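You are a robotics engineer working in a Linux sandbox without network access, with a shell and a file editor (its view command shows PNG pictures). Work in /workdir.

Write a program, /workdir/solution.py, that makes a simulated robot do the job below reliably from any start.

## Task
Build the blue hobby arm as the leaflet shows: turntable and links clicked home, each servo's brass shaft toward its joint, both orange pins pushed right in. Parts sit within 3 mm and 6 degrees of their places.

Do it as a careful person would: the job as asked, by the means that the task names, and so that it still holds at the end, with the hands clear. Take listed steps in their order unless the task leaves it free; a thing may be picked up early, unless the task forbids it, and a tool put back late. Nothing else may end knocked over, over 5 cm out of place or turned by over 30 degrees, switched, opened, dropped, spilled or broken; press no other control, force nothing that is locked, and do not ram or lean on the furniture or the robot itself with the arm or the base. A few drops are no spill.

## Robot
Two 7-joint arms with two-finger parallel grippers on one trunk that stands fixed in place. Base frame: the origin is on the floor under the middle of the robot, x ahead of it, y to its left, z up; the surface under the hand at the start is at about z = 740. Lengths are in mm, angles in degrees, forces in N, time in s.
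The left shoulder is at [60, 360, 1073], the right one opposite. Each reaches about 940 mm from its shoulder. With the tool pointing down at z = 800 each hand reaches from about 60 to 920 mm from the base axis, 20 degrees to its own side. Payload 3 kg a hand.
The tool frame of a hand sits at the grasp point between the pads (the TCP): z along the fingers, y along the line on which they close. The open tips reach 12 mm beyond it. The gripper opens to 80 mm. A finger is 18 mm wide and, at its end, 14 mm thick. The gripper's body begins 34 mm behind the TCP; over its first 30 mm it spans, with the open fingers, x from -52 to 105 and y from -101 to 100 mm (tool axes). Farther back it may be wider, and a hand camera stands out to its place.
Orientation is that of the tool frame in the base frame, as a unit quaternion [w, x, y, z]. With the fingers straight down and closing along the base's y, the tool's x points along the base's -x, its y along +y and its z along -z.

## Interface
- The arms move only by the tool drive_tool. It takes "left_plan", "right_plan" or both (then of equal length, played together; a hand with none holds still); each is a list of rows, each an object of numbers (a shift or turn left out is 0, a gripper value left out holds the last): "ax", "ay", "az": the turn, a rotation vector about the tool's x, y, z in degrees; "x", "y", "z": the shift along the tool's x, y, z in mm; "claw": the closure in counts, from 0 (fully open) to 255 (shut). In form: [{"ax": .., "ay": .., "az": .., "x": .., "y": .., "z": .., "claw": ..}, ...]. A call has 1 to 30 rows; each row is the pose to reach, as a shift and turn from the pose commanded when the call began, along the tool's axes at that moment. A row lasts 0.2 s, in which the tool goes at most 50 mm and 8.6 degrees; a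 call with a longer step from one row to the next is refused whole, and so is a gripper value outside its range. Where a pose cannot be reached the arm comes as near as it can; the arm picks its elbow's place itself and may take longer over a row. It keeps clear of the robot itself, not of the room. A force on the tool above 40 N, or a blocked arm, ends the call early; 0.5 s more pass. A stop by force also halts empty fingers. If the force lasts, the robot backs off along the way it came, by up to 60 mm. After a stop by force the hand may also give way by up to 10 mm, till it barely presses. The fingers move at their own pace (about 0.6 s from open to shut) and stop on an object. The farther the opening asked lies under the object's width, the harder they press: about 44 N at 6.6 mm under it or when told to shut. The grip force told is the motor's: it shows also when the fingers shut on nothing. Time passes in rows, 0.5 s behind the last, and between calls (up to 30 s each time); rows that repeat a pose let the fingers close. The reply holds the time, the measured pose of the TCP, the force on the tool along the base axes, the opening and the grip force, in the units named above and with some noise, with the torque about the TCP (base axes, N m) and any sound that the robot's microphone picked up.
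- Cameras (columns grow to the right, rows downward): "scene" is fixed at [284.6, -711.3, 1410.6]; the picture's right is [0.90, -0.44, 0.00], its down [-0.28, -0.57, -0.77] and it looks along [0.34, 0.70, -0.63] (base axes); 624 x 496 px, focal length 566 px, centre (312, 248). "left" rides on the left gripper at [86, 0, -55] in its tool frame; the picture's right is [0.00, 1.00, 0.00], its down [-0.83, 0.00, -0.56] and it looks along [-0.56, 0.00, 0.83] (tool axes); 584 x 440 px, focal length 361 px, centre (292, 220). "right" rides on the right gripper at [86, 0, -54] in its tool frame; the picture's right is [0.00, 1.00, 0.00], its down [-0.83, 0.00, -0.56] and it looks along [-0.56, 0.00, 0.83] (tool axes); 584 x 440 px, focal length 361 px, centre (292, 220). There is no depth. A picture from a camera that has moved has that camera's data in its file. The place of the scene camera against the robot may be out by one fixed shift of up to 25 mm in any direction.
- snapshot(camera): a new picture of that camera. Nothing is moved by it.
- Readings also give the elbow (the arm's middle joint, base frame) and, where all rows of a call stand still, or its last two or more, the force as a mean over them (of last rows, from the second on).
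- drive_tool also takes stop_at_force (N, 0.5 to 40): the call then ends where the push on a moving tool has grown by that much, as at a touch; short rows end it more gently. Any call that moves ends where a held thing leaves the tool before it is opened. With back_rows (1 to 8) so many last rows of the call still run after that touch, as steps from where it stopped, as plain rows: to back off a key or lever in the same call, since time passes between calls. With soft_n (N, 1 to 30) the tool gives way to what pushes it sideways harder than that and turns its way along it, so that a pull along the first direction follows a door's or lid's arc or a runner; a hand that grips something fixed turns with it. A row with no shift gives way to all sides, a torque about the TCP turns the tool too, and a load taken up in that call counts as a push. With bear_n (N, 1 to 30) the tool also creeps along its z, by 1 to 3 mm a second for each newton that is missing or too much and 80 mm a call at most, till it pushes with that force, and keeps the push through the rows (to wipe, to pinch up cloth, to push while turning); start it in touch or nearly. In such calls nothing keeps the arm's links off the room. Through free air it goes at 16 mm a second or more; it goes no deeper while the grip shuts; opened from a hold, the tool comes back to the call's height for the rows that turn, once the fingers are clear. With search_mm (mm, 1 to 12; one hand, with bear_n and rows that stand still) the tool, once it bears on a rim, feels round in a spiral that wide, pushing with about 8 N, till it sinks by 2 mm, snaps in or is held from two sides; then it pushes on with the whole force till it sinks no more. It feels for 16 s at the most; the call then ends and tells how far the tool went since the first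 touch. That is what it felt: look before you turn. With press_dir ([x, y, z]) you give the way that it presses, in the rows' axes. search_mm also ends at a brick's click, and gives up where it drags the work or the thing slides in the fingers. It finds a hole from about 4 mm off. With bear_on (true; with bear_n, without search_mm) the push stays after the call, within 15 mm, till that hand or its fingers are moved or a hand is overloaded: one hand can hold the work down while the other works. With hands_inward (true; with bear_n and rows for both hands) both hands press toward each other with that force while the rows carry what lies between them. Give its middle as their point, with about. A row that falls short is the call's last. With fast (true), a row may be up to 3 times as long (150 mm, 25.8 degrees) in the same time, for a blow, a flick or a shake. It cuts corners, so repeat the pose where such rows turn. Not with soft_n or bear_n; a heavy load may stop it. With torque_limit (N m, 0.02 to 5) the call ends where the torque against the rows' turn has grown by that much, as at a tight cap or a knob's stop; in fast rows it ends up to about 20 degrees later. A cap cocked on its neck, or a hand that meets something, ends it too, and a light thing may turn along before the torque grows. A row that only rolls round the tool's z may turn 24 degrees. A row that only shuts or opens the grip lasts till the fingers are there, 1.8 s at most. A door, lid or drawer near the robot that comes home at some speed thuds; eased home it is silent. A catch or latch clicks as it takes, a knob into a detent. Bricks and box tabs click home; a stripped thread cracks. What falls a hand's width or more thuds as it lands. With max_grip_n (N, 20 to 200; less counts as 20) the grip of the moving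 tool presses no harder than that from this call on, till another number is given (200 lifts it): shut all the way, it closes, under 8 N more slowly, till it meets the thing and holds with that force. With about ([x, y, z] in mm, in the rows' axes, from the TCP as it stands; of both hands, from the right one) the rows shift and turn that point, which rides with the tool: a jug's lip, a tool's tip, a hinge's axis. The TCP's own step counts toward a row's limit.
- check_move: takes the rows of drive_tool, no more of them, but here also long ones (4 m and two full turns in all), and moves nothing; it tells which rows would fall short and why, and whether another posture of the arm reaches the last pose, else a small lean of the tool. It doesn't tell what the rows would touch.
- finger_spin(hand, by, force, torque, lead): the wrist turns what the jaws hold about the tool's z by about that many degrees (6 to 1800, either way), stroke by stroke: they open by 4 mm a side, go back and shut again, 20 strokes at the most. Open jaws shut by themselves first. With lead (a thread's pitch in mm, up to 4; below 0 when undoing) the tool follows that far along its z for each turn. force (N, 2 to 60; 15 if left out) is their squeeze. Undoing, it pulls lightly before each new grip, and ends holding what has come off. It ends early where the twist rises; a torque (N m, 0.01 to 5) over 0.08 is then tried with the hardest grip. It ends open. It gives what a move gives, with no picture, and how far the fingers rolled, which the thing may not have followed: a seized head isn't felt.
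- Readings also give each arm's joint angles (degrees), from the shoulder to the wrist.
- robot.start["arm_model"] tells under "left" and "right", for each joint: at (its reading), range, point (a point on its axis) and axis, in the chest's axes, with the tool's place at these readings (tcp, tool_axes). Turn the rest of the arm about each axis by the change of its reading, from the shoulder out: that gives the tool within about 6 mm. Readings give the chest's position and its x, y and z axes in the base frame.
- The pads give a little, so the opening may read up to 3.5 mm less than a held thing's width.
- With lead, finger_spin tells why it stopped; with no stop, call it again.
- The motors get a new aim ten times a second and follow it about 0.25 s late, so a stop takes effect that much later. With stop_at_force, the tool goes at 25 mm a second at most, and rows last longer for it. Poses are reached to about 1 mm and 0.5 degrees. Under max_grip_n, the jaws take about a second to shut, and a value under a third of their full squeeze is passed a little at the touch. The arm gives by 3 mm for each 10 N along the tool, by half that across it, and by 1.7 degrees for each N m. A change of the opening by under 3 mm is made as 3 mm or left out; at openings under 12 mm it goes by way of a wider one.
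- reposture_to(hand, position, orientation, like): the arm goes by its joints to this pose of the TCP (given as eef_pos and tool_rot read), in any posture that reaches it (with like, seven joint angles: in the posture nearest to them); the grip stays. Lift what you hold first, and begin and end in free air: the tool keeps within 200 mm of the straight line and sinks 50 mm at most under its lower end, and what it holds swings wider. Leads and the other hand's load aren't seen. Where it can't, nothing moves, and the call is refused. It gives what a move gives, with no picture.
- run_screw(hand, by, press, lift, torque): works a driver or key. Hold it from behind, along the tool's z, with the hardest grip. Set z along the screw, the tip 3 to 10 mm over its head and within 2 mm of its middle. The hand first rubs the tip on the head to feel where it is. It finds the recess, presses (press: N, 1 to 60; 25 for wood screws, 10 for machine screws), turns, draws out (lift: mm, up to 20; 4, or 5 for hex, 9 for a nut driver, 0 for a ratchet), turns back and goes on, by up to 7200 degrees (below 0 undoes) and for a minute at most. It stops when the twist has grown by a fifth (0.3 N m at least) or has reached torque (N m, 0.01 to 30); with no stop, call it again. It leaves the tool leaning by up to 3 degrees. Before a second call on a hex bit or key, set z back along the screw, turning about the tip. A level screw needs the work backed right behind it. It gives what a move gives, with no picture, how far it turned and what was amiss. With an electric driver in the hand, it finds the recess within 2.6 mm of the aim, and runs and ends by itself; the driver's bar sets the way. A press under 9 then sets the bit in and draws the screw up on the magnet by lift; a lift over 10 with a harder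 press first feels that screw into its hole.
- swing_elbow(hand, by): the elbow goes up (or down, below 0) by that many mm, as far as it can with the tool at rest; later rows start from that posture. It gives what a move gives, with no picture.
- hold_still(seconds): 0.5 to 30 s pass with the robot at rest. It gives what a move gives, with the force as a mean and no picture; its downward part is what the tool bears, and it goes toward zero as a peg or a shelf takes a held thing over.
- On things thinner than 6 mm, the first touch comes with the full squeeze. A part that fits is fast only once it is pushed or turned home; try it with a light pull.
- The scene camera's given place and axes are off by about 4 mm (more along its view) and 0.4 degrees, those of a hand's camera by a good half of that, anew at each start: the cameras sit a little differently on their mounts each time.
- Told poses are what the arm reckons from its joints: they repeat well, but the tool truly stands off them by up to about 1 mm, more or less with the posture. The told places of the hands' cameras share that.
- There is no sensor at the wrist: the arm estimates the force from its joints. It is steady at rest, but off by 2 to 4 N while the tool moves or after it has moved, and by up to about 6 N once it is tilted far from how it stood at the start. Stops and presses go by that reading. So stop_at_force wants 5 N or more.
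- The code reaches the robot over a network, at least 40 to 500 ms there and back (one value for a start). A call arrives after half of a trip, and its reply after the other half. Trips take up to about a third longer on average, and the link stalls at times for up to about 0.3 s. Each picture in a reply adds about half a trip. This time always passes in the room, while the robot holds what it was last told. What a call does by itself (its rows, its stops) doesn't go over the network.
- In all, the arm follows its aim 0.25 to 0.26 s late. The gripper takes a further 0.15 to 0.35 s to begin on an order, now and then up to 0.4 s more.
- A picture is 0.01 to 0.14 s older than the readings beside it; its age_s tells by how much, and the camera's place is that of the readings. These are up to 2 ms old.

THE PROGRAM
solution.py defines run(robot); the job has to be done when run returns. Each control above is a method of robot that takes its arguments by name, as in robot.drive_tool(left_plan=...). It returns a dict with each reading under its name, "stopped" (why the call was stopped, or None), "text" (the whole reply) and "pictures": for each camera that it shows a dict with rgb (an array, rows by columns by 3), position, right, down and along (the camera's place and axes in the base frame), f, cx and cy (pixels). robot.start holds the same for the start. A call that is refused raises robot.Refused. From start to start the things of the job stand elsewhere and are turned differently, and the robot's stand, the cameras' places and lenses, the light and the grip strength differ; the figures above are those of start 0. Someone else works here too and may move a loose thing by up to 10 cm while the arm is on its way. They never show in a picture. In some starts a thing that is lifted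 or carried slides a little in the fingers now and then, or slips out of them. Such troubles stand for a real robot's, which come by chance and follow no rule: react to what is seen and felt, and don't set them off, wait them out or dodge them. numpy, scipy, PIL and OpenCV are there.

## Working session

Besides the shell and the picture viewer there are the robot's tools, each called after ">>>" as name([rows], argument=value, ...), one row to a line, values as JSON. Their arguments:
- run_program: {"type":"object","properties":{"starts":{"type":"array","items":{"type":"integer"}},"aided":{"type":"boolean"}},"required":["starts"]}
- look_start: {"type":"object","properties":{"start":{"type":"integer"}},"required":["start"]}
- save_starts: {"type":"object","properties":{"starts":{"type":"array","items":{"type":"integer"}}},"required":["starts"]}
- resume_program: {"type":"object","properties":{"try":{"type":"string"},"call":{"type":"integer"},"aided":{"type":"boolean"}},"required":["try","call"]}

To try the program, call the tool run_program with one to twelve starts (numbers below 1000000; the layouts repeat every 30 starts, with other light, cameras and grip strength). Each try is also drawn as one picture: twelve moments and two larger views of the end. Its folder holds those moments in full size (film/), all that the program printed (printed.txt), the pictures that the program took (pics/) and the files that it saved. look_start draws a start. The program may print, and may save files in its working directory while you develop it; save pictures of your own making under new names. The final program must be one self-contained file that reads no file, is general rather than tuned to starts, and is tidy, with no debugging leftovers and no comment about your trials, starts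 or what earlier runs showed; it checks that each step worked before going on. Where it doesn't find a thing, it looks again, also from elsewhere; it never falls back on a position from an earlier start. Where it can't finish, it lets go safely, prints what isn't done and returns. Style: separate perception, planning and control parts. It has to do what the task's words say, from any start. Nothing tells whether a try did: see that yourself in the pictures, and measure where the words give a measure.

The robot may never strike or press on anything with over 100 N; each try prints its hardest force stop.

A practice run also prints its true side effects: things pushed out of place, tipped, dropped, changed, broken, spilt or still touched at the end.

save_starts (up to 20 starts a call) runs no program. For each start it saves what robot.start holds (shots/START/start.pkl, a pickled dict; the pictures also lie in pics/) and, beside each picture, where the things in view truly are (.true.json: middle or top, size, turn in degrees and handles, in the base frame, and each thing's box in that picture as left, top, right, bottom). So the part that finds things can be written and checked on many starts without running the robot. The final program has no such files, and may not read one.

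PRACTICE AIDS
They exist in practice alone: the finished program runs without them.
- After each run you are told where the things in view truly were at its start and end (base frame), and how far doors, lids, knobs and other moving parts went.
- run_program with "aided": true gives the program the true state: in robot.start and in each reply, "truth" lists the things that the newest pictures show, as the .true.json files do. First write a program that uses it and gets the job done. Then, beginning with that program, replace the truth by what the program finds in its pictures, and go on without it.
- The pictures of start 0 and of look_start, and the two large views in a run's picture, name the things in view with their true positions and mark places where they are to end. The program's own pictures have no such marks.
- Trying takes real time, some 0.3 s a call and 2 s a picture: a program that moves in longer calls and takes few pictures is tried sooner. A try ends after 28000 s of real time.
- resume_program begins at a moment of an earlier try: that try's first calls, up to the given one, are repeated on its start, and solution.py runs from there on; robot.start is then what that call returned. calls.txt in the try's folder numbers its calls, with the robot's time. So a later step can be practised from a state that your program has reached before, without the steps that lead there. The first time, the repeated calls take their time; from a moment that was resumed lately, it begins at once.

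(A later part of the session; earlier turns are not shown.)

```bash
cd /workdir && sed -n 1,420p src/j_build.py
```

```text
# Camera places (x, y, heading, dip) high over the table: the first in the robot's frame, the others from the base.
FIRST_LOOKS = {"right": [(340, -240, 0, 56), (400, -300, 40, 56)], "left": [(340, -40, 0, 56), (400, 300, -40, 56)]}
SURVEY = {"right": [(-130, -215, 0, 62), (-120, -480, 0, 56), (-60, -330, -45, 56), (-150, -535, 90, 56), (70, -495, 90, 56),
                    (100, -175, 135, 56), (30, -275, 180, 64), (-70, -75, -90, 60)],
          "left": [(-330, 225, -45, 56), (-110, 105, 0, 62), (-110, 385, -90, 56), (70, 285, -90, 56), (50, 45, 180, 64),
                   (-10, -75, 90, 60)]}
SURVEY_HEIGHT = TABLE + 370
BASE_LOOKS = [(0, 56, 260), (60, 50, 280), (140, 65, 240), (-70, 56, 260)]


def unseen_space(far):
    """What the arms keep out of till they have seen the table: all that is low, and the leaflet's side."""
    solids = box((0, 1300), 2000, (TABLE, TABLE + 135), OTHER) + box((far, 1300), 2000, (TABLE, TABLE + 265), OTHER)
    return Space([(Shape(solids), np.eye(4))])


class Observer:
    """Moves the arms through free air and looks at the scene."""

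    def __init__(self, robot):
        self.machine = Machine(robot)
        self.planner = Planner(self.machine.arms)
        self.scene, self.unseen = None, unseen_space(800)
        self.holder = self.load = self.grip = None
        self.last_seen = {}

    def space(self, *without):
        return self.unseen or Space(self.scene.bodies(*without), self.scene.clutter)

    @property
    def held(self):
        """The load as a thing in the room."""
        return Thing(self.load.kind, self.machine.tool(self.holder) @ self.load.pose)

    def mover(self, hand, *without):
        machine, idle = self.machine, other(hand)
        space = self.space(*without).beside(machine.arms[idle], machine.joints(idle), machine.opening(idle))
        mover = Mover(machine.arms[hand], space.plus(self.held.body) if self.holder == idle else space,
                      machine.joints(hand), machine.opening(hand))
        if self.holder == hand:
            mover.load, mover.doubt = self.load, 25 * self.grip.is_rough
        return mover

    def helper(self, hand, tools, *without):
        """A mover for the other hand that keeps clear of this hand at some poses near its own."""
        mover, arm = self.mover(other(hand), *without), self.machine.arms[hand]
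        for posture in arm.solve(np.array(tools), self.machine.joints(hand), ease=False, margin=3)[0]:
            mover.space = mover.space.beside(arm, posture, min(self.machine.opening(hand) + 14, 80))
        return mover

    def travel(self, hand, tool, joints):
        if not self.machine.travel(self.mover(hand), tool, joints, insist=True):
            raise Trouble(f"the {hand} arm has no free way")

    def try_travel(self, hand, tool, insist=False):
        """Goes to a pose in any posture; returns whether it could."""
        mover = self.mover(hand)
        (joints,), (cost,) = mover.postures(tool[None])
        return cost < np.inf and mover.room(tool[None])[0] > 5 and self.machine.travel(mover, tool, joints, insist)

    def try_parking(self, hand, insist=False):
        aside = pose(DOWNWARD, (330, 580 * SIDE[hand], 1130))
        return np.linalg.norm((self.machine.tool(hand) - aside)[:3, 3]) < 20 or self.try_travel(hand, aside, insist)

    def park(self, hand):
        """Takes an arm to its own side; if the other is in the way, that goes first."""
        if not self.try_parking(hand):
            self.try_parking(other(hand))
            if not self.try_parking(hand, insist=True):
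                raise Trouble(f"the {hand} arm cannot get out of the way")

    def view(self, hand):
        machine, idle = self.machine, other(hand)
        screen = hand_shape(round(machine.opening(idle))), machine.tool(idle)
        return View(machine.picture(hand), machine.rigs[hand], machine.opening(hand), [screen])

    def views_from(self, hand, looks):
        """Views from those of some camera places (eye, heading, dip) that the hand can get to."""
        self.park(other(hand))
        mount = self.machine.rigs[hand].mount
        return [self.view(hand) for look in looks if self.try_travel(hand, look_pose(mount, *look))]

    def high_views(self, hand, origin, places):
        return self.views_from(hand, [((origin[0] + x, origin[1] + y, SURVEY_HEIGHT), heading, dip)
                                      for x, y, heading, dip in places])

    def look_at(self, mover, points, distance, unlike=()):
        """Takes a hand to where its camera sees some points well; returns whether it could."""
        hand = mover.arm.hand
        lookouts = self.planner.lookouts(mover, self.machine.rigs[hand].mount, points, distance, unlike)
        return any(self.machine.travel(self.mover(hand), tool, joints) for tool, joints in lookouts[:6])

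    def close_views(self, points, count, distance, unlike=()):
        """So many views of some points from different sides, by the nearer hand or else by the other."""
        views, nearer = [], HANDS[int(points[:, 1].mean() < 0)]
        for hand in (nearer, other(nearer)):
            while len(views) < count:
                self.park(other(hand))
                if not self.look_at(self.mover(hand), points, distance, [view.eye for view in [*unlike, *views]]):
                    break
                views.append(self.view(hand))
        return views

    def survey(self):
        """Finds the base, calibrates the cameras on it, and finds all else on the table."""
        views, base = [], None
        for places in zip(*FIRST_LOOKS.values()):
            if not base:
                for hand, place in zip(FIRST_LOOKS, places):
                    views += self.high_views(hand, (0, 0), [place])
                for rig in self.machine.rigs.values():
                    rig.wood = wood_colour([view.rgb for view in views if view.rig is rig])
                base = find_base(views)
        if not base:
            raise Trouble("the base is nowhere to be seen")
        self.unseen = unseen_space(base.centre[0] + 180)
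        for hand in HANDS:
            views += self.high_views(hand, base.centre, SURVEY[hand])
            aims = [(-SIDE[hand] * heading, dip, far) for heading, dip, far in BASE_LOOKS]
            views += self.views_from(hand, [(base.centre - far * sight(heading, dip), heading, dip)
                                            for heading, dip, far in aims])
        self.scene = Scene(base, views)
        for kind in self.scene.missing():
            self.scene.search(kind, views)
        self.scene.map_clutter(views)
        self.unseen = None
        return views

    def find(self, kind, near):
        """Looks for a thing: first round a place, then everywhere."""
        views = self.close_views(lifted(circle(70, 12) + near[:2], TABLE + 10), 3, 300)
        if self.scene.search(kind, views, near[:2] + np.array([[-170], [170]])):
            return
        for hand in HANDS:
            views += self.high_views(hand, self.scene.base.centre, SURVEY[hand])
        if not self.scene.search(kind, views):
            raise Trouble(f"the {kind.name} is nowhere to be seen")

    def forget(self, thing):
        """Takes a thing out of the scene, to be looked for again."""
        self.scene.things.remove(thing)
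        self.last_seen[thing.kind] = thing.centre

    def review(self, thing, views):
        """Corrects the pose of a loose thing, which the last of some views must show; returns the match."""
        match = self.scene.review(thing, views)
        if not match or not match.fits(views[-1]):
            self.forget(thing)
            raise Trouble(f"the {thing.kind.name} is not where it was")
        return match

    def inspect(self, thing):
        """Takes a close look at a loose thing, and returns the views."""
        views = self.close_views(thing.probes, 1, 110 + 1.2 * thing.kind.shape.radius)
        if views:
            self.review(thing, views)
        return views


class Handler(Observer):
    """Picks things up, passes them on and lays them down. The load's pose is in the frame of the holder's tool."""

    @contextmanager
    def attempt(self, tool):
        """Has the planner shun a pose of the tool if what is done there fails."""
        try:
            yield
        except Trouble:
            self.planner.failed.append(tool)
            raise

    def take(self, hand, kind, grip):
        self.holder, self.load = hand, Thing(kind, inverse(grip.tool))
        self.grip = Grip(grip.tool, grip.width, is_rough=grip.is_rough)

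    def check_load(self):
        """Notices if the load has slipped out, or has turned so that the jaws have another opening."""
        if not self.load:
            return
        opening, held = self.machine.opening(self.holder), self.held
        if opening < EMPTY_JAWS:
            self.last_seen[held.kind] = held.centre
            self.holder = self.load = self.grip = None
            raise Trouble(f"the {held.kind.name} slipped out")
        if not self.grip.explains(opening):
            self.grip = Grip(self.grip.tool, opening + 2, is_rough=True)
            raise Trouble(f"the {held.kind.name} has turned in the jaws")

    def see_load(self, views, wobble):
        """Corrects where the load sits in the jaws; the first view is the holder's. Returns the match."""
        before, match = self.load.pose, self.scene.in_jaws(self.load, views, wobble)
        self.grip = Grip(inverse(self.load.pose), self.grip.width, is_rough=not match.is_sound)
        if not match.is_sound or self.load.kind.apart(before, self.load.pose) > 4:
            raise Trouble(f"the {self.load.kind.name} has slid in the jaws")
        return match

    def close_on(self, hand, grip, goal, retreat, opening):
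        """Takes open jaws to a pose and shuts them. If they do not hold the thing as they should, they go back."""
        machine = self.machine
        machine.glide(hand, slid(goal, 0.6 * retreat))
        if machine.feel(hand, goal) < 2.5:
            machine.set_opening(hand, 0)
            if grip.explains(machine.opening(hand)):
                return
            machine.set_opening(hand, opening)
        machine.glide(hand, slid(goal, retreat))
        raise Trouble("the jaws missed")

    def grasp(self, thing, pick, views):
        """Picks a thing up."""
        machine, hand, planned = self.machine, pick.arm.hand, thing.pose
        self.park(other(hand))
        machine.set_opening(hand, pick.opening)
        with self.attempt(pick.tool):
            self.travel(hand, slid(pick.tool, pick.retreat), pick.joints)
        view = self.view(hand)
        match, on_thing = self.review(thing, views + [view]), inverse(planned) @ pick.tool
        room = self.space().hand_room((thing.pose @ on_thing)[None], pick.opening)[0]
        if room < -0.6 or thing.kind.apart(planned, thing.pose) > 6:
            raise Trouble(f"the {thing.kind.name} lies otherwise than it seemed")
        with self.attempt(pick.tool):
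            self.close_on(hand, pick.grip, match.as_seen(view) @ on_thing, pick.retreat, pick.opening)
        self.scene.things.remove(thing)
        self.take(hand, thing.kind, pick.grip)
        machine.feel(hand, slid(machine.tool(hand), pick.lift), 15, 0)
        self.check_load()

    def release(self, access):
        """Lets go of the load, draws the hand back, and returns the part as a thing of the scene."""
        machine, hand, thing = self.machine, self.holder, self.held
        machine.set_opening(hand, access.opening)
        self.scene.things.append(thing)
        self.holder = self.load = self.grip = None
        machine.feel(hand, slid(machine.tool(hand), access.retreat), 12, 4)
        return thing

    def lay_down(self):
        """Lays the load on a bare spot."""
        hand, grip = self.holder, self.grip
        laying = best_of(self.planner.layings(self.space(), self.held, [grip], [hand], self.scene.base))
        if not laying:
            raise Trouble(f"there is no place for the {self.load.kind.name}")
        self.park(other(hand))
        with self.attempt(laying.tool):
            self.travel(hand, slid(laying.tool, (1.3 if grip.is_rough else 0.6) * laying.lift), laying.joints)
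        self.check_load()
        short = self.machine.feel(hand, laying.tool, 5)
        thing = self.release(laying)
        if grip.is_rough or short > 4:
            self.forget(thing)

    def hand_over(self, handover):
        """Passes the load to the other hand."""
        machine, giver, taker, grip = self.machine, self.holder, other(self.holder), handover.taker.grip
        opening, back = grip.opening(Handover.SPARE), shift(-Access.RETREAT * Z)
        with self.attempt(handover.taker.tool):
            self.park(taker)
            self.travel(giver, handover.where @ self.grip.tool, handover.postures[0])
            self.check_load()
            machine.set_opening(taker, opening)
            self.travel(taker, handover.where @ grip.tool @ back, handover.postures[1])
            self.check_load()
            views = [self.view(giver), self.view(taker)]
            goal = self.see_load(views, ARM_WOBBLE).as_seen(views[1]) @ grip.tool
            self.close_on(taker, grip, goal, -Access.RETREAT * goal[:3, 2], opening)
        machine.set_opening(giver, self.grip.opening(Handover.SPARE))
        self.take(taker, self.load.kind, grip)
        machine.feel(giver, machine.tool(giver) @ back, 12, 4)
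        self.check_load()

    def set_aside(self, thing, views):
        """Moves a loose thing to a bare spot; returns whether there was a way to pick it up."""
        space = self.space(thing)
        for find_picks in (self.planner.picks, self.planner.rough_picks):
            picks = varied(find_picks(space, thing), 24)
            layings = self.planner.layings(space, thing, [pick.grip for pick in picks], HANDS, self.scene.base)
            plan = best_of(pairings(picks, layings))
            if plan:
                self.grasp(thing, plan.chosen[0], views)
                self.lay_down()
                return True
        return False


SEARCH = lifted(np.vstack([(0, 0), circle(0.9, 6)[[0, 3, 1, 4, 2, 5]], circle(1.8, 8, 0.5)]), 0)


class Fitter(Handler):
    """Puts parts into their seats, presses them home and checks them."""

    def joint_points(self, step, part):
        """Points on a part and on its parent near the place where they meet."""
        points = np.vstack([part.probes, self.scene.parent(step).probes])
        order = np.argsort(np.linalg.norm(points - self.scene.seat(step)[:3, 3], axis=1))
        return points[order[:len(points) * 2 // 3]]

    def line_up(self, step, fitting, hands):
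        """Brings the load straight before its seat, by sight; returns the tool's pose at which it is in."""
        machine, hand, parent = self.machine, self.holder, self.scene.parent(step)
        on_parent = inverse(parent.pose) @ fitting.thing.pose
        for _ in range(4):
            views = [self.view(eye) for eye in hands]
            self.scene.anchor(parent, views, [self.held.body])
            match, place = self.see_load(views, NO_WOBBLE), parent.pose @ on_parent
            goal = machine.tool(hand) @ inverse(views[0].tool) @ place @ self.grip.tool
            _, aside, angle = misplacement(step, place, match.pose)
            if aside < 2 and angle < 2:
                break
            machine.glide(hand, slid(goal, fitting.lift), 4)
        return goal

    def poke(self, hand, touches, way):
        """Brings shut jaws to just before the first of some touches that they can get to. Returns the tool's pose
        at the touch, or None."""
        for _, tool, joints in touches:
            self.machine.set_opening(hand, 0)
            if self.machine.travel(self.mover(hand), slid(tool, -30 * way), joints):
                return tool
        return None

    @contextmanager
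    def steadied(self, step, hand, tools):
        """While a hand works high on the arm, at some poses, the other holds the turntable down if it can."""
        machine, helper, touch = self.machine, other(hand), None
        if step.levers:
            turntable = self.scene.part(TURNTABLE)
            touches = self.planner.touches(self.helper(hand, tools, turntable), turntable, FAR_EDGE, -Z, 0)
            touch = self.poke(helper, touches, -Z)
        if touch is not None:
            machine.glide(helper, slid(touch, 3 * Z), 5)
            machine.lean(helper, 22)
        try:
            yield
        finally:
            if touch is not None:
                machine.glide(helper, slid(touch, 38 * Z), 5)

    def insert(self, step, fitting, goal):
        """Slides the load, which is lined up, into its seat. Where it meets a rim, it tries a little to the side."""
        machine, hand, way = self.machine, self.holder, -unit(fitting.lift)
        for before in (4, 8):
            machine.glide(hand, slid(goal, fitting.lift + before * way), 2)
        unloaded, ends = machine.force(hand), slid(goal, SEARCH @ self.scene.seat(step)[:3, :3].T + 0.5 * way)
        for is_retry, end in enumerate(ends):
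            if is_retry:
                machine.nudge(hand, across((end - machine.tool(hand))[:3, 3], way) - 5 * way)
            self.check_load()
            machine.creep(hand, end, way, step.touch, unloaded)
            if (goal - machine.tool(hand))[:3, 3] @ way < 2.6:
                return
        machine.glide(hand, slid(goal, fitting.lift), 5)
        raise Trouble(f"the {step.kind.name} does not go in")

    def fit(self, step, fitting):
        """Puts the load into its seat, and returns it as a thing of the scene."""
        machine, hand = self.machine, self.holder
        self.park(other(hand))
        with self.attempt(fitting.tool):
            self.travel(hand, slid(fitting.tool, fitting.lift), fitting.joints)
        self.check_load()
        tools = [fitting.tool, slid(fitting.tool, fitting.retreat)]
        eye, points = (machine.tool(hand) @ machine.rigs[hand].mount)[:3, 3], self.joint_points(step, self.held)
        level_eye = points.mean(0) + across(eye - points.mean(0), unit(fitting.lift))
        watched = self.look_at(self.helper(hand, tools), points, 170, [eye, level_eye])
        self.check_load()
        goal = self.line_up(step, fitting, [hand, other(hand)][:1 + watched])
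        with self.steadied(step, hand, tools):
            self.insert(step, fitting, goal)
            self.check_load()
            if step.parent is PALM:
                machine.glide(hand, self.scene.straightening(PALM) @ machine.tool(hand), 0.5)
            return self.release(fitting)

    def press(self, step, part, force):
        """Pushes a part with the fingertips: with a force till it snaps in, or with none just as far as its seat.
        Returns whether it snapped."""
        machine, seat = self.machine, self.scene.seat(step)
        way = seat[:3, :3] @ step.way
        out = (seat - part.pose)[:3, 3] @ way
        touches = {hand: self.planner.touches(Mover(arm, self.space(part), arm.home, 0), part, step.button, way, out)
                   for hand, arm in machine.arms.items()}
        hand = min(HANDS, key=lambda hand: step.cost(hand) + (touches[hand][0][0] if touches[hand] else np.inf))
        self.park(other(hand))
        touch = self.poke(hand, touches[hand], way)
        if touch is None:
            return False
        view = self.view(hand)
        self.scene.anchor(self.scene.parent(step), [view], [])
        touch = machine.tool(hand) @ inverse(view.tool) @ touch
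        with self.steadied(step, hand, [touch]):
            for before in (14, 8, 3):
                machine.glide(hand, slid(touch, -before * way), 4)
            end = slid(touch, (out + (6 if force else 0.5)) * way)
            gone, snapped = machine.creep(hand, end, way, force or step.touch + 1, machine.force(hand))
            machine.nudge(hand, -gone)
            machine.glide(hand, slid(touch, -30 * way), 6)
        return snapped

    def click_again(self):
        """After a catch was heard to let go, presses each one home; the turntable's is reached through its servo."""
        self.machine.popped, built = False, self.scene.built
        turntable, servo, *links = [step for step in STEPS if step.click or step.kind is LARGE_SERVO]
        for step in [servo if servo in built else turntable, *links]:
            if step in built:
                self.press(step, built[step], step.click or turntable.click)

    def measure(self, step, part):
        """How far a part that was put in stands out of its seat, or None if it is not seen in it."""
        earlier = []
        for _ in range(2):
            earlier = self.close_views(self.joint_points(step, part), 2, 170, earlier)
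            out = self.scene.standing_out(step, part, earlier)
            if out is not None:
                return out
        return None

    def finish(self, step, part):
        """Checks a part that was put in, and presses it till it is home."""
```

```bash
cd /workdir && sed -n 420,600p src/j_build.py; cat src/h_plan.py
```

```text
        """Checks a part that was put in, and presses it till it is home."""
        is_fast = not step.click
        for more in (0, 4, 4):
            out = self.measure(step, part)
            if out is None:
                raise Trouble(f"the {step.kind.name} is not in its seat")
            if out < 1 and is_fast:
                return
            is_fast |= self.press(step, part, step.click and step.click + more)
        out = self.measure(step, part)
        if out is None or out > 1.5:
            raise Trouble(f"the {step.kind.name} is not home")

    def recheck(self):
        """Checks again the parts that no catch holds. One that is not home has to be fitted anew."""
        built = self.scene.built
        for step in [step for step in built if not step.click and step.parent is not BASE]:
            try:
                self.finish(step, built[step])
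            except Trouble:
                self.scene.built = {each: built[each] for each in built if step is not each and step.kind is not each.parent}
                raise


class Builder(Fitter):
    """Goes through the leaflet's steps."""

    def __init__(self, robot):
        super().__init__(robot)
        self.in_the_way, self.is_done = [], False

    @property
    def steps_left(self):
        return [step for step in STEPS if not self.scene or step not in self.scene.built]

    @property
    def meeting_spot(self):
        return np.array([self.scene.base.centre[0] - 220, 0, TABLE + 150])

    def deliver(self, step):
        """Puts the load in, or else passes it to the other hand, or else lays it down."""
        space, seat, planner = self.space(), self.scene.seat(step), self.planner
        fitting = best_of(planner.fittings(space, step, seat, [self.grip], [self.holder]))
        if fitting:
            part = self.fit(step, fitting)
            if self.machine.popped:
                self.click_again()
            self.finish(step, part)
            return self.scene.built.update({step: part})
        holding = Access(self.machine.arms[self.holder], space, self.load, self.grip, Z, None, 0)
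        holding.extra = 0
        takers = planner.fittings(space, step, seat, grips_of(step.kind), [other(self.holder)])
        handover = best_of(handovers([holding], takers, self.meeting_spot))
        return self.hand_over(handover) if handover else self.lay_down()

    def best_pick(self, space, step, seat, picks):
        """The pick that leads to a fitting at the least cost, by itself or through a handover, or None."""
        direct = self.planner.direct(space, step, seat, picks)
        options = [(direct.cost + direct.extra, direct.chosen[0])] if direct else []
        if picks and (not direct or options[0][0] > 7):
            takers = self.planner.fittings(space, step, seat, grips_of(step.kind))
            handover = best_of(handovers(picks, takers, self.meeting_spot))
            options += [(handover.cost + handover.extra + 1, handover.giver)] if handover else []
        return min(options, key=lambda option: option[0], default=(0, None))[1]

    def make_room(self, point, wanted):
        """Sets aside a loose thing near a point, other than the one that is wanted."""
        nearness = {thing: np.linalg.norm(thing.probes - point, axis=1).min() for thing in self.scene.loose()}
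        for thing in sorted(nearness, key=nearness.get):
            if thing is not wanted and nearness[thing] < 150 and self.set_aside(thing, self.inspect(thing)):
                return
        raise Trouble(f"there is no room to work on the {wanted.kind.name}")

    def fetch(self, step):
        """Picks up the part for a step; where that cannot lead to its seat, moves it or what is in the way."""
        seat = self.scene.seat(step)
        if not self.scene.loose(step.kind):
            return self.find(step.kind, seat[:3, 3])
        thing = min(self.scene.loose(step.kind), key=lambda thing: np.linalg.norm(thing.centre - seat[:3, 3]))
        views, space = self.inspect(thing), self.space(thing)
        out, aside, _ = misplacement(step, seat, thing.pose)
        is_in = aside < 6 and out < step.depth
        lift = -(seat[:3, :3] @ step.way) * (step.depth + 15) if is_in else 60 * Z
        pick = self.best_pick(space, step, seat, self.planner.picks(space, thing, lift))
        if pick:
            self.grasp(thing, pick, views)
        elif not best_of(self.planner.fittings(space, step, seat, grips_of(step.kind))):
            self.make_room(seat[:3, 3], thing)
        elif not self.set_aside(thing, views):
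            self.make_room(thing.centre, thing)

    def access_cost(self, step, seat, thing, space, later):
        """What it costs to get a part from a space to its seat in a later one."""
        picks = self.planner.picks(space, thing)
        plan = self.planner.direct(later, step, seat, picks) or best_of(picks)
        return plan.cost + plan.extra + 5 * isinstance(plan, Access) if plan else np.inf

    def crowded(self):
        """The loose parts that lie on the base, or will be hard to get at once the arm stands beside them."""
        base, waiting = self.scene.base, self.scene.loose()
        seats, standing, found = {BASE: base.pose}, [], []
        for step in STEPS:
            seat = seats[step.kind] = seats[step.parent] @ step.seat
            distances = {thing: np.linalg.norm((thing.probes - base.centre)[:, :2], axis=1).min()
                         for thing in waiting if thing.kind is step.kind}
            thing = min(distances, key=distances.get, default=None)
            if thing and standing and distances[thing] < 190:
                space = self.space(thing, *set(self.scene.loose()) - set(waiting))
                later = space.plus(*standing)
                costs = [self.access_cost(step, seat, thing, each, later) for each in (space, later)]
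                found += [thing] * bool(distances[thing] < 50 or costs[1] > costs[0] + 1)
            waiting = [each for each in waiting if each is not thing]
            standing.append((step.kind.shape, seat))
        return found

    def advance(self, step):
        """Does the next thing that leads on to a step or, with none left, to the end."""
        self.check_load()
        if self.load:
            is_ready = step and self.load.kind is step.kind and not self.grip.is_rough and not self.machine.popped
            self.deliver(step) if is_ready else self.lay_down()
        elif self.machine.popped:
            self.click_again()
            self.recheck()
        elif self.last_seen:
            self.find(*self.last_seen.popitem())
        elif self.in_the_way:
            thing = self.in_the_way[0]
            if thing not in self.scene.things or not self.set_aside(thing, self.inspect(thing)):
                del self.in_the_way[0]
        elif step:
            self.fetch(step)
        else:
            self.recheck()
            self.is_done = not self.machine.popped

    def build(self):
        self.survey()
        self.in_the_way = self.crowded()
        self.assemble()

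    def assemble(self):
        tries = Counter({STEPS[0]: -4 * len(self.in_the_way)})
        while not self.is_done:
            step = next(iter(self.steps_left), None)
            tries[step] += 1
            if tries[step] > (24 if step else 5):
                raise Trouble(f"the {step.kind.name} could not be fitted" if step else "the last check fails")
            try:
                self.advance(step)
            except Trouble as trouble:
                print(f"Trying again: {trouble}.")

    def withdraw(self):
        """Lays down what is still held, and takes both hands clear."""
        for action in [self.lay_down] * bool(self.load) + [partial(self.park, hand) for hand in 2 * HANDS]:
            try:
                action()
            except Trouble as trouble:
                print(f"While withdrawing: {trouble}.")


def run(robot):
    builder = Builder(robot)
    try:
        builder.build()
        print("The arm is built.")
    except Trouble as trouble:
        parts = ", ".join(step.kind.name for step in builder.steps_left)
        print(f"Not done: {trouble}. Still to be fitted: {parts or 'nothing'}.")
    builder.withdraw()


class Grip:
    """A way to hold a thing: the tool's pose in the thing's frame, the width between the pads, and a cost.
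    In a rough grip the thing may turn as the jaws close."""

    def __init__(self, tool, width, cost=0.0, is_rough=False):
        self.tool, self.width, self.cost, self.is_rough = tool, width, cost, is_rough

    def explains(self, opening):
        """Whether shut jaws that read this opening hold the thing so."""
        return max(0 if self.is_rough else self.width - 4.5, EMPTY_JAWS) < opening < self.width + 3

    def opening(self, spare):
        return round(min(max(self.width + spare, 13), 80))


@lru_cache(None)
def grips_of(kind):
    grips, symmetric = [], len(kind.symmetries) > 1
    for middle, axis, width, cost in kind.sites:
        points, needs = hand_points(round(width + 4))
        along = unit(np.cross(axis, Y) if axis[2] else -Z)
        for closing in (axis,) if symmetric else (axis, -axis):
            level = pose(np.array([np.cross(closing, along), closing, along]).T, middle)
            for short, extra in ((0, 0), (4, 0.6), (7, 2)):
                tools = np.array([level @ turn(Y, angle) @ shift(0, 0, -PAD_MIDDLE - short)
                                  for angle in range(0, 360, 15 if symmetric else 10)])
                clear = (kind.shape.gap(apply(tools, points), 10) - needs).min(1) > 0
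                grips += [Grip(tool, width, cost + extra) for tool in tools[clear]]
    return grips


def pinches(thing):
    """Rough grips, from all directions above a thing, on whatever of it comes between the pads."""
    points, normals, _ = thing.kind.skin
    leans = [np.eye(4)] + [turn(Z, heading) @ turn(Y, tilt) for tilt in (14, 28, 40) for heading in range(0, 360, 30)]
    turns = np.array([lean @ pose(DOWNWARD) @ turn(Z, roll) for lean in leans for roll in range(0, 360, 20)])
    spots, grips = spread(points, 50), []
    for axes in (inverse(thing.pose) @ turns)[:, :3, :3]:
        local, facing = points @ axes, normals @ axes[:, 1]
        centres = local[spots] - 5 * Z
        between = (np.abs(local - centres[:, None] - 1.5 * Z) < (9, 34, 8.5)).all(2)
        contacts, costs = [], 0
        for side in (-1, 1):
            out = np.where(between, side * local[:, 1], -np.inf)
            touched = (out > out.max(1, keepdims=True) - 3) & (side * facing > 0.8)
            counts = np.maximum(touched.sum(1), 1)
            contacts.append(touched @ local / counts[:, None])
            contacts[-1][:, 1] = side * out.max(1)
            costs += np.where(counts > 4, 8 / counts + 8 * (1 - touched @ (side * facing) / counts), np.inf)
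        span, centres[:, 1] = contacts[1] - contacts[0], (contacts[0] + contacts[1])[:, 1] / 2
        costs += np.linalg.norm(centres @ axes.T - thing.kind.mass_centre, axis=1) / 40
        opposed = np.isfinite(costs) & (np.hypot(span[:, 0], span[:, 2]) < 0.35 * span[:, 1] + 2)
        grips += [Grip(pose(axes, axes @ centres[i]), round(span[i, 1] + 1), costs[i], is_rough=True)
                  for i in np.flatnonzero(opposed)]
    return grips


def slid(tools, offsets):
    out = np.broadcast_to(tools, np.broadcast_shapes(tools.shape, np.shape(offsets)[:-1] + (4, 4))).copy()
    out[..., :3, 3] += offsets
    return out


def track(tool, way, length):
    """Poses along a straight way, closer together at its start."""
    return slid(tool, np.array([0, 0.1, 0.24, 0.42, 0.68, 1])[:, None] * length * way)


def crowding(room):
    """The cost of having little spare room."""
    return np.where(room < 0, np.inf, 1.2 * np.exp(-np.maximum(room, 0) / 2.5))


def follows(arm, space, joints, goals):
    """Whether an arm can go from a posture to some nearby poses without a change of posture."""
    found, reached = arm.solve(np.array(goals), joints, ease=False, margin=4)
    return reached.all() and np.abs(found - joints).max() < 0.6 and space.arm_room(arm, found).min() > 0


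class Access:
    """How a hand gets at a thing at some place: with which grip and posture, along which
    way (lift) the thing leaves the place, and along which (retreat) the empty hand does."""

    RETREAT = 55.0

    def __init__(self, arm, space, thing, grip, lift, joints, cost):
        self.arm, self.space, self.thing, self.grip, self.lift = arm, space, thing, grip, lift
        self.joints, self.cost, self.tool = joints, cost, thing.pose @ grip.tool
        self.opening = self.retreat = None

    @cached_property
    def extra(self):
        """What a close check adds to the cost; it also settles the opening and the retreat."""
        loaded = track(self.tool, self.lift, 1)
        rooms = self.space.hand_room(loaded, self.grip.width, 14)
        round_load = self.space.part_room(slid(self.thing.pose, self.lift)[None], self.thing.kind)[0]
        cost = (crowding(rooms.min() + 0.5) + crowding(rooms[-1] - 5) + crowding(round_load - 2)) / 2
        with_thing, least = self.space.plus(self.thing.body), np.inf
        for spare, dearer in ((14, 0), (7, 0.5)) if np.isfinite(cost) else ():
            for way in (-self.tool[:3, 2], unit(self.lift)):
                empty = track(self.tool, way, self.RETREAT)
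                rooms = with_thing.hand_room(empty, self.grip.opening(spare), 14)
                own = dearer + crowding(rooms.min()) + crowding(rooms[-1] - 5) / 2
                if own < least - 0.05 and follows(self.arm, self.space, self.joints, [empty[-1], loaded[-1]]):
                    least, self.opening, self.retreat = own, self.grip.opening(spare), way * self.RETREAT
        return float(cost + least)


class Combination:
    """Several choices, of which each is made at its best."""

    def __init__(self, cost, *choices):
        self.choices, self.cost = choices, cost + sum(min(option.cost for option in choice) for choice in choices)
        self.own_cost, self.chosen = cost, []

    @cached_property
    def extra(self):
        for choice in self.choices:
            self.chosen.append(best_of(choice, 12))
            if not self.chosen[-1]:
                return np.inf
        return self.own_cost + sum(option.cost + option.extra for option in self.chosen) - self.cost


def best_of(options, limit=120):
    """The cheapest of some options, with no more close checks than needed; None if all fail."""
    best, least = None, np.inf
    for option in sorted(options, key=lambda option: option.cost)[:limit]:
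        if option.cost + 0.3 < least and option.cost + option.extra < least:
            best, least = option, option.cost + option.extra
    return best


def by_grip(accesses):
    groups = {}
    for access in accesses:
        groups.setdefault((access.arm, access.grip), []).append(access)
    return groups


def pairings(picks, placings):
    """The combinations of a pick and a placing by one hand with one grip."""
    picks, placings = by_grip(picks), by_grip(placings)
    return [Combination(key[1].cost, picks[key], placings[key]) for key in picks if key in placings]


def varied(accesses, count):
    """The cheapest accesses, less those whose grips are much like one of a cheaper access."""
    left, kept = sorted(accesses, key=lambda access: access.cost + access.grip.cost), []
    features = np.array([[*access.grip.tool[:3, 3] / 7, *access.grip.tool[:3, ::2].ravel() / 0.35] for access in left])
    open_ones = np.ones(len(left), bool)
    while open_ones.any() and len(kept) < count:
        kept.append(left[open_ones.argmax()])
        open_ones &= np.linalg.norm(features - features[open_ones.argmax()], axis=1) > 1
    return kept


class Handover:
    """A part goes from the hand of one access to that of another, in the air near a spot."""

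    SPARE = 12

    def __init__(self, giver, taker, spot, room):
        self.giver, self.taker, self.spot = giver, taker, spot
        self.cost = sum(access.cost + access.grip.cost for access in (giver, taker)) + 2 * crowding(room)
        self.where = self.postures = None

    def meetings(self):
        """Poses of the part at which each hand points to the other's side."""
        giving, taking = self.giver.grip.tool[:3, 2], self.taker.grip.tool[:3, 2]
        level = pose(Rotation.align_vectors([SIDE[self.taker.arm.hand] * Y], [giving - taking])[0].as_matrix())
        level = level @ shift(-(self.giver.grip.tool + self.taker.grip.tool)[:3, 3] / 2)
        return np.array([shift(self.spot + height * Z) @ turn(Z, yaw) @ turn(Y, roll) @ level
                         for height in (0, 70) for yaw in (0, -30, 30) for roll in range(0, 360, 30)])

    @cached_property
    def extra(self):
        """What a close check adds to the cost; it also settles where and in which postures the hands meet."""
        pair, kind = (self.giver, self.taker), self.taker.thing.kind
        for one, another in (pair, pair[::-1]):
            near = Space([(kind.shape, shift(2 * TABLE * Z)),
                          (hand_shape(another.grip.opening(self.SPARE)), shift(2 * TABLE * Z) @ another.grip.tool)])
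            way = track(shift(2 * TABLE * Z) @ one.grip.tool, -one.grip.tool[:3, 2], Access.RETREAT)
            if near.hand_room(way, one.grip.opening(self.SPARE)).min() < 0:
                return np.inf
        if not np.isfinite(self.giver.extra + self.taker.extra):
            return np.inf
        space, places = self.taker.space, self.meetings()
        for access in pair:
            tools = places @ access.grip.tool
            places = places[(tools[:, 2, 2] < 0.35) & (space.hand_room(tools, 40, 30) > 25)]
            if not len(places):
                return np.inf
        joints, costs = zip(*[Mover(a.arm, space, a.arm.home, 40).postures(places @ a.grip.tool) for a in pair])
        costs = sum(costs) + (places[:, 2, 3] - self.spot[2]) / 200
        for i in np.argsort(costs)[:min(6, np.isfinite(costs).sum())]:
            if all(self.keeps_clear(pair[a], joints[a][i], pair[1 - a], joints[1 - a][i], places[i]) for a in (0, 1)):
                self.where, self.postures = places[i], (joints[0][i], joints[1][i])
                return self.giver.extra + self.taker.extra + costs[i]
        return np.inf

    def keeps_clear(self, access, joints, another, its_joints, where):
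        tool = where @ access.grip.tool
        links = Space([], balls=list(zip(another.arm.balls(its_joints)[0], Arm.BALL_RADII)))
        space = self.taker.space.beside(another.arm, its_joints, 40)
        return links.hand_room(tool[None], 40)[0] > 5 and follows(
            access.arm, space, joints, [tool, tool @ shift(-Access.RETREAT * Z)])


def handovers(givers, takers, spot):
    """The handovers from some accesses to others in which the hands seem to miss each other."""
    found = []
    for hand in HANDS:
        own = varied([access for access in givers if access.arm.hand == hand], 40)
        others = varied([access for access in takers if access.arm.hand != hand], 150)
        points = hand_points(30)[0][spread(hand_points(30)[0], 260)]
        for giver in own if others else ():
            tools = (inverse(giver.grip.tool) @ np.array([taker.grip.tool for taker in others])).astype(np.float32)
            rooms = hand_shape(30).gap(apply(tools, points), 14).min(1) - 5
            found += [Handover(giver, taker, spot, room) for taker, room in zip(others, rooms) if room > 0]
    return found


def sight(heading, dip):
    return (turn(Z, heading) @ turn(Y, dip))[:3, 0]


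def look_pose(mount, eye, heading, dip):
    """The tool's pose at which its camera is at the eye and looks so."""
    camera = shift(eye) @ turn(Z, heading) @ turn(Y, 90 + dip) @ turn(Z, 90)
    return camera @ inverse(mount)


class Planner:
    """Chooses grips, places and viewpoints for two arms. It shuns the poses of the tool that have failed."""

    def __init__(self, arms):
        self.arms, self.failed = arms, []

    def shunning(self, tools):
        failures = sum((np.linalg.norm((tools - bad)[:, :3, 3], axis=1) < 8) & (angle_between(tools, bad) < 25)
                       for bad in self.failed)
        return np.where(failures > 1, np.inf, 3.0 * failures)

    def accesses(self, space, kind, places, grips, lift, hands):
        """The accesses to a thing at any of some places that pass a first check."""
        if not grips:
            return []
        tools = (places[:, None] @ np.array([grip.tool for grip in grips])).reshape(-1, 4, 4)
        openings = np.tile([grip.opening(7) for grip in grips], len(places))
        lowest = tools[:, 2, 3] + (tools[:, 2, :3] @ hand_shape(20).corners.T).min(1)
        left = np.flatnonzero((tools[:, 2, 2] < 0.3) & (lowest > TABLE))
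        room = np.full(len(tools), -1.0)
        for opening in set(openings[left]):
            own = left[openings[left] == opening]
            room[own] = space.hand_room(tools[own], opening)
        left, found = np.flatnonzero(room > 0), []
        for arm in [self.arms[hand] for hand in hands] if len(left) else ():
            joints, costs = Mover(arm, space, arm.home, 80).postures(tools[left])
            costs += crowding(room[left]) / 2 + self.shunning(tools[left])
            found += [Access(arm, space, Thing(kind, places[place]), grips[grip], lift, posture, cost)
                      for place, grip, posture, cost in zip(*divmod(left, len(grips)), joints, costs) if cost < np.inf]
        return found

    def picks(self, space, thing, lift=60 * Z):
        return self.accesses(space, thing.kind, thing.pose @ thing.kind.symmetries, grips_of(thing.kind), lift, HANDS)

    def rough_picks(self, space, thing):
        found = self.accesses(space, thing.kind, thing.pose[None], pinches(thing), 80 * Z, HANDS)
        return [pick for pick in found
                if Space([thing.body]).hand_room(pick.tool[None], pick.grip.opening(7))[0] > 0]

    def fittings(self, space, step, seat, grips, hands=HANDS):
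        """The accesses by which a held part can be put into its seat."""
        way = seat[:3, :3] @ step.way
        places = slid(seat @ step.kind.symmetries, -step.shortfall * way)
        found = self.accesses(space, step.kind, places, grips, -way * (step.depth + 15 - step.shortfall), hands)
        for access in found:
            hand, along = access.arm.hand, access.tool[:3, 2]
            access.cost += 0.6 * (1 - along @ way) + 1.5 * max(SIDE[hand] * along[1], 0) + step.cost(hand)
        return found

    def direct(self, space, step, seat, picks):
        """The best pick and fitting with one grip, or None."""
        grips = list(dict.fromkeys(pick.grip for pick in picks))
        return best_of(pairings(picks, self.fittings(space, step, seat, grips)))

    def touches(self, mover, thing, button, way, depth):
        """Costs, poses and postures with which shut jaws touch a point of a thing (which is not in the mover's space)
        and can push it on by a depth; the best first."""
        frame = pose(Rotation.align_vectors([way], [Z])[0].as_matrix(), apply(thing.pose, button))
        tilts = np.tile(np.arange(-75, 76, 15), 12)
        tools = np.array([frame @ turn(Z, 30 * (i // 11)) @ turn(Y, tilt) @ shift(8.8 * np.sign(tilt), 0, -11.7)
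                          for i, tilt in enumerate(tilts)])
        space, with_thing = mover.space, mover.space.plus(thing.body)
        room = np.min([space.hand_room(slid(tools, (depth + 1) * way), 0)]
                      + [with_thing.hand_room(slid(tools, -back * way), 0) for back in (8, 18, 30)], 0)
        tools, costs = tools[room > 0], (crowding(room) + np.abs(tilts) / 60)[room > 0]
        if not len(tools):
            return []
        joints, strains = Mover(mover.arm, space, mover.arm.home, 0).postures(tools)
        costs += strains
        return [(costs[i], tools[i], joints[i]) for i in np.argsort(costs)[:8] if np.isfinite(costs[i])
                and follows(mover.arm, space, joints[i], slid(tools[i], np.array([[-30], [depth + 5]]) * way))]

    def lookouts(self, mover, mount, points, distance, unlike=()):
        """Poses and postures from which a hand's camera sees some points well, and not from
        the same side as some other eyes; the best first."""
        middle = points.mean(0)
        aims = list(product(range(0, 360, 20), (22, 38, 54, 70), (1, 1.3, 1.8, 2.5)))
        ways = np.array([sight(heading, dip) for heading, dip, _ in aims])
        eyes = middle - ways * distance * np.array(aims)[:, 2:]
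        tools = np.array([look_pose(mount, eye, heading, dip) for eye, (heading, dip, _) in zip(eyes, aims)])
        costs = crowding(mover.room(tools) - 10) + 1.5 * np.log(np.array(aims)[:, 2])
        for eye in unlike:
            costs += 2.5 * (ways @ unit(middle - eye)) ** 2
        left = np.flatnonzero(np.isfinite(costs))
        if not len(left):
            return []
        joints, strains = mover.postures(tools[left])
        costs[left] += strains
        for i in left[np.isfinite(strains)]:
            costs[i] += 8 * mover.space.hidden(eyes[i], points).mean()
        return [(tools[left[i]], joints[i]) for i in np.argsort(costs[left]) if np.isfinite(strains[i])]

    def layings(self, space, thing, grips, hands, base):
        """The accesses by which a thing can be laid down on a bare spot away from the base: so that it rests
        firmly, best of all as it is used, or else as it is turned now."""
        kind, (spots, room) = thing.kind, space.clutter.bare_spots(18)
        radius = kind.shape.radius
        for shape, where in space.bodies:
            room = np.minimum(room, cKDTree(apply(where, shape.creases[0])[:, :2]).query(spots[:, :2])[0])
        from_base = np.linalg.norm((spots - base.centre)[:, :2], axis=1)
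        worth = (np.minimum(room - radius, 70) - np.maximum(190 + radius / 2 - from_base, 0)
                 - 0.15 * np.linalg.norm((spots - (450, 0, 0))[:, :2], axis=1))
        worth[(room < radius + 12) | (spots[:, 0] > base.centre[0])] = -np.inf
        rests = [*kind.firm_rests, *kind.laid([(thing.pose[2, :3], 1)])]
        turned = np.array([turn(Z, yaw) @ shift(*-apply(rest, kind.shape.centre)[:2], 0.5) @ rest @ same
                           for rest in rests for yaw in range(0, 360, 30)
                           for same in kind.symmetries[:8 if kind is PIN else 2]])
        places = []
        while len(places) < 3 and np.isfinite(worth.max()):
            places.append(slid(turned, spots[worth.argmax()]))
            worth[np.linalg.norm(spots - spots[worth.argmax()], axis=1) < 80] = -np.inf
        found = self.accesses(space, kind, np.vstack(places), grips, 60 * Z, hands) if places else []
        for laying in found:
            up = laying.thing.pose[2, :3]
            laying.cost += 0.7 * (up[2] < 0.9) + 4 * ((kind.firm_rests[:, 2, :3] @ up).max() < 0.99)
        return found
```

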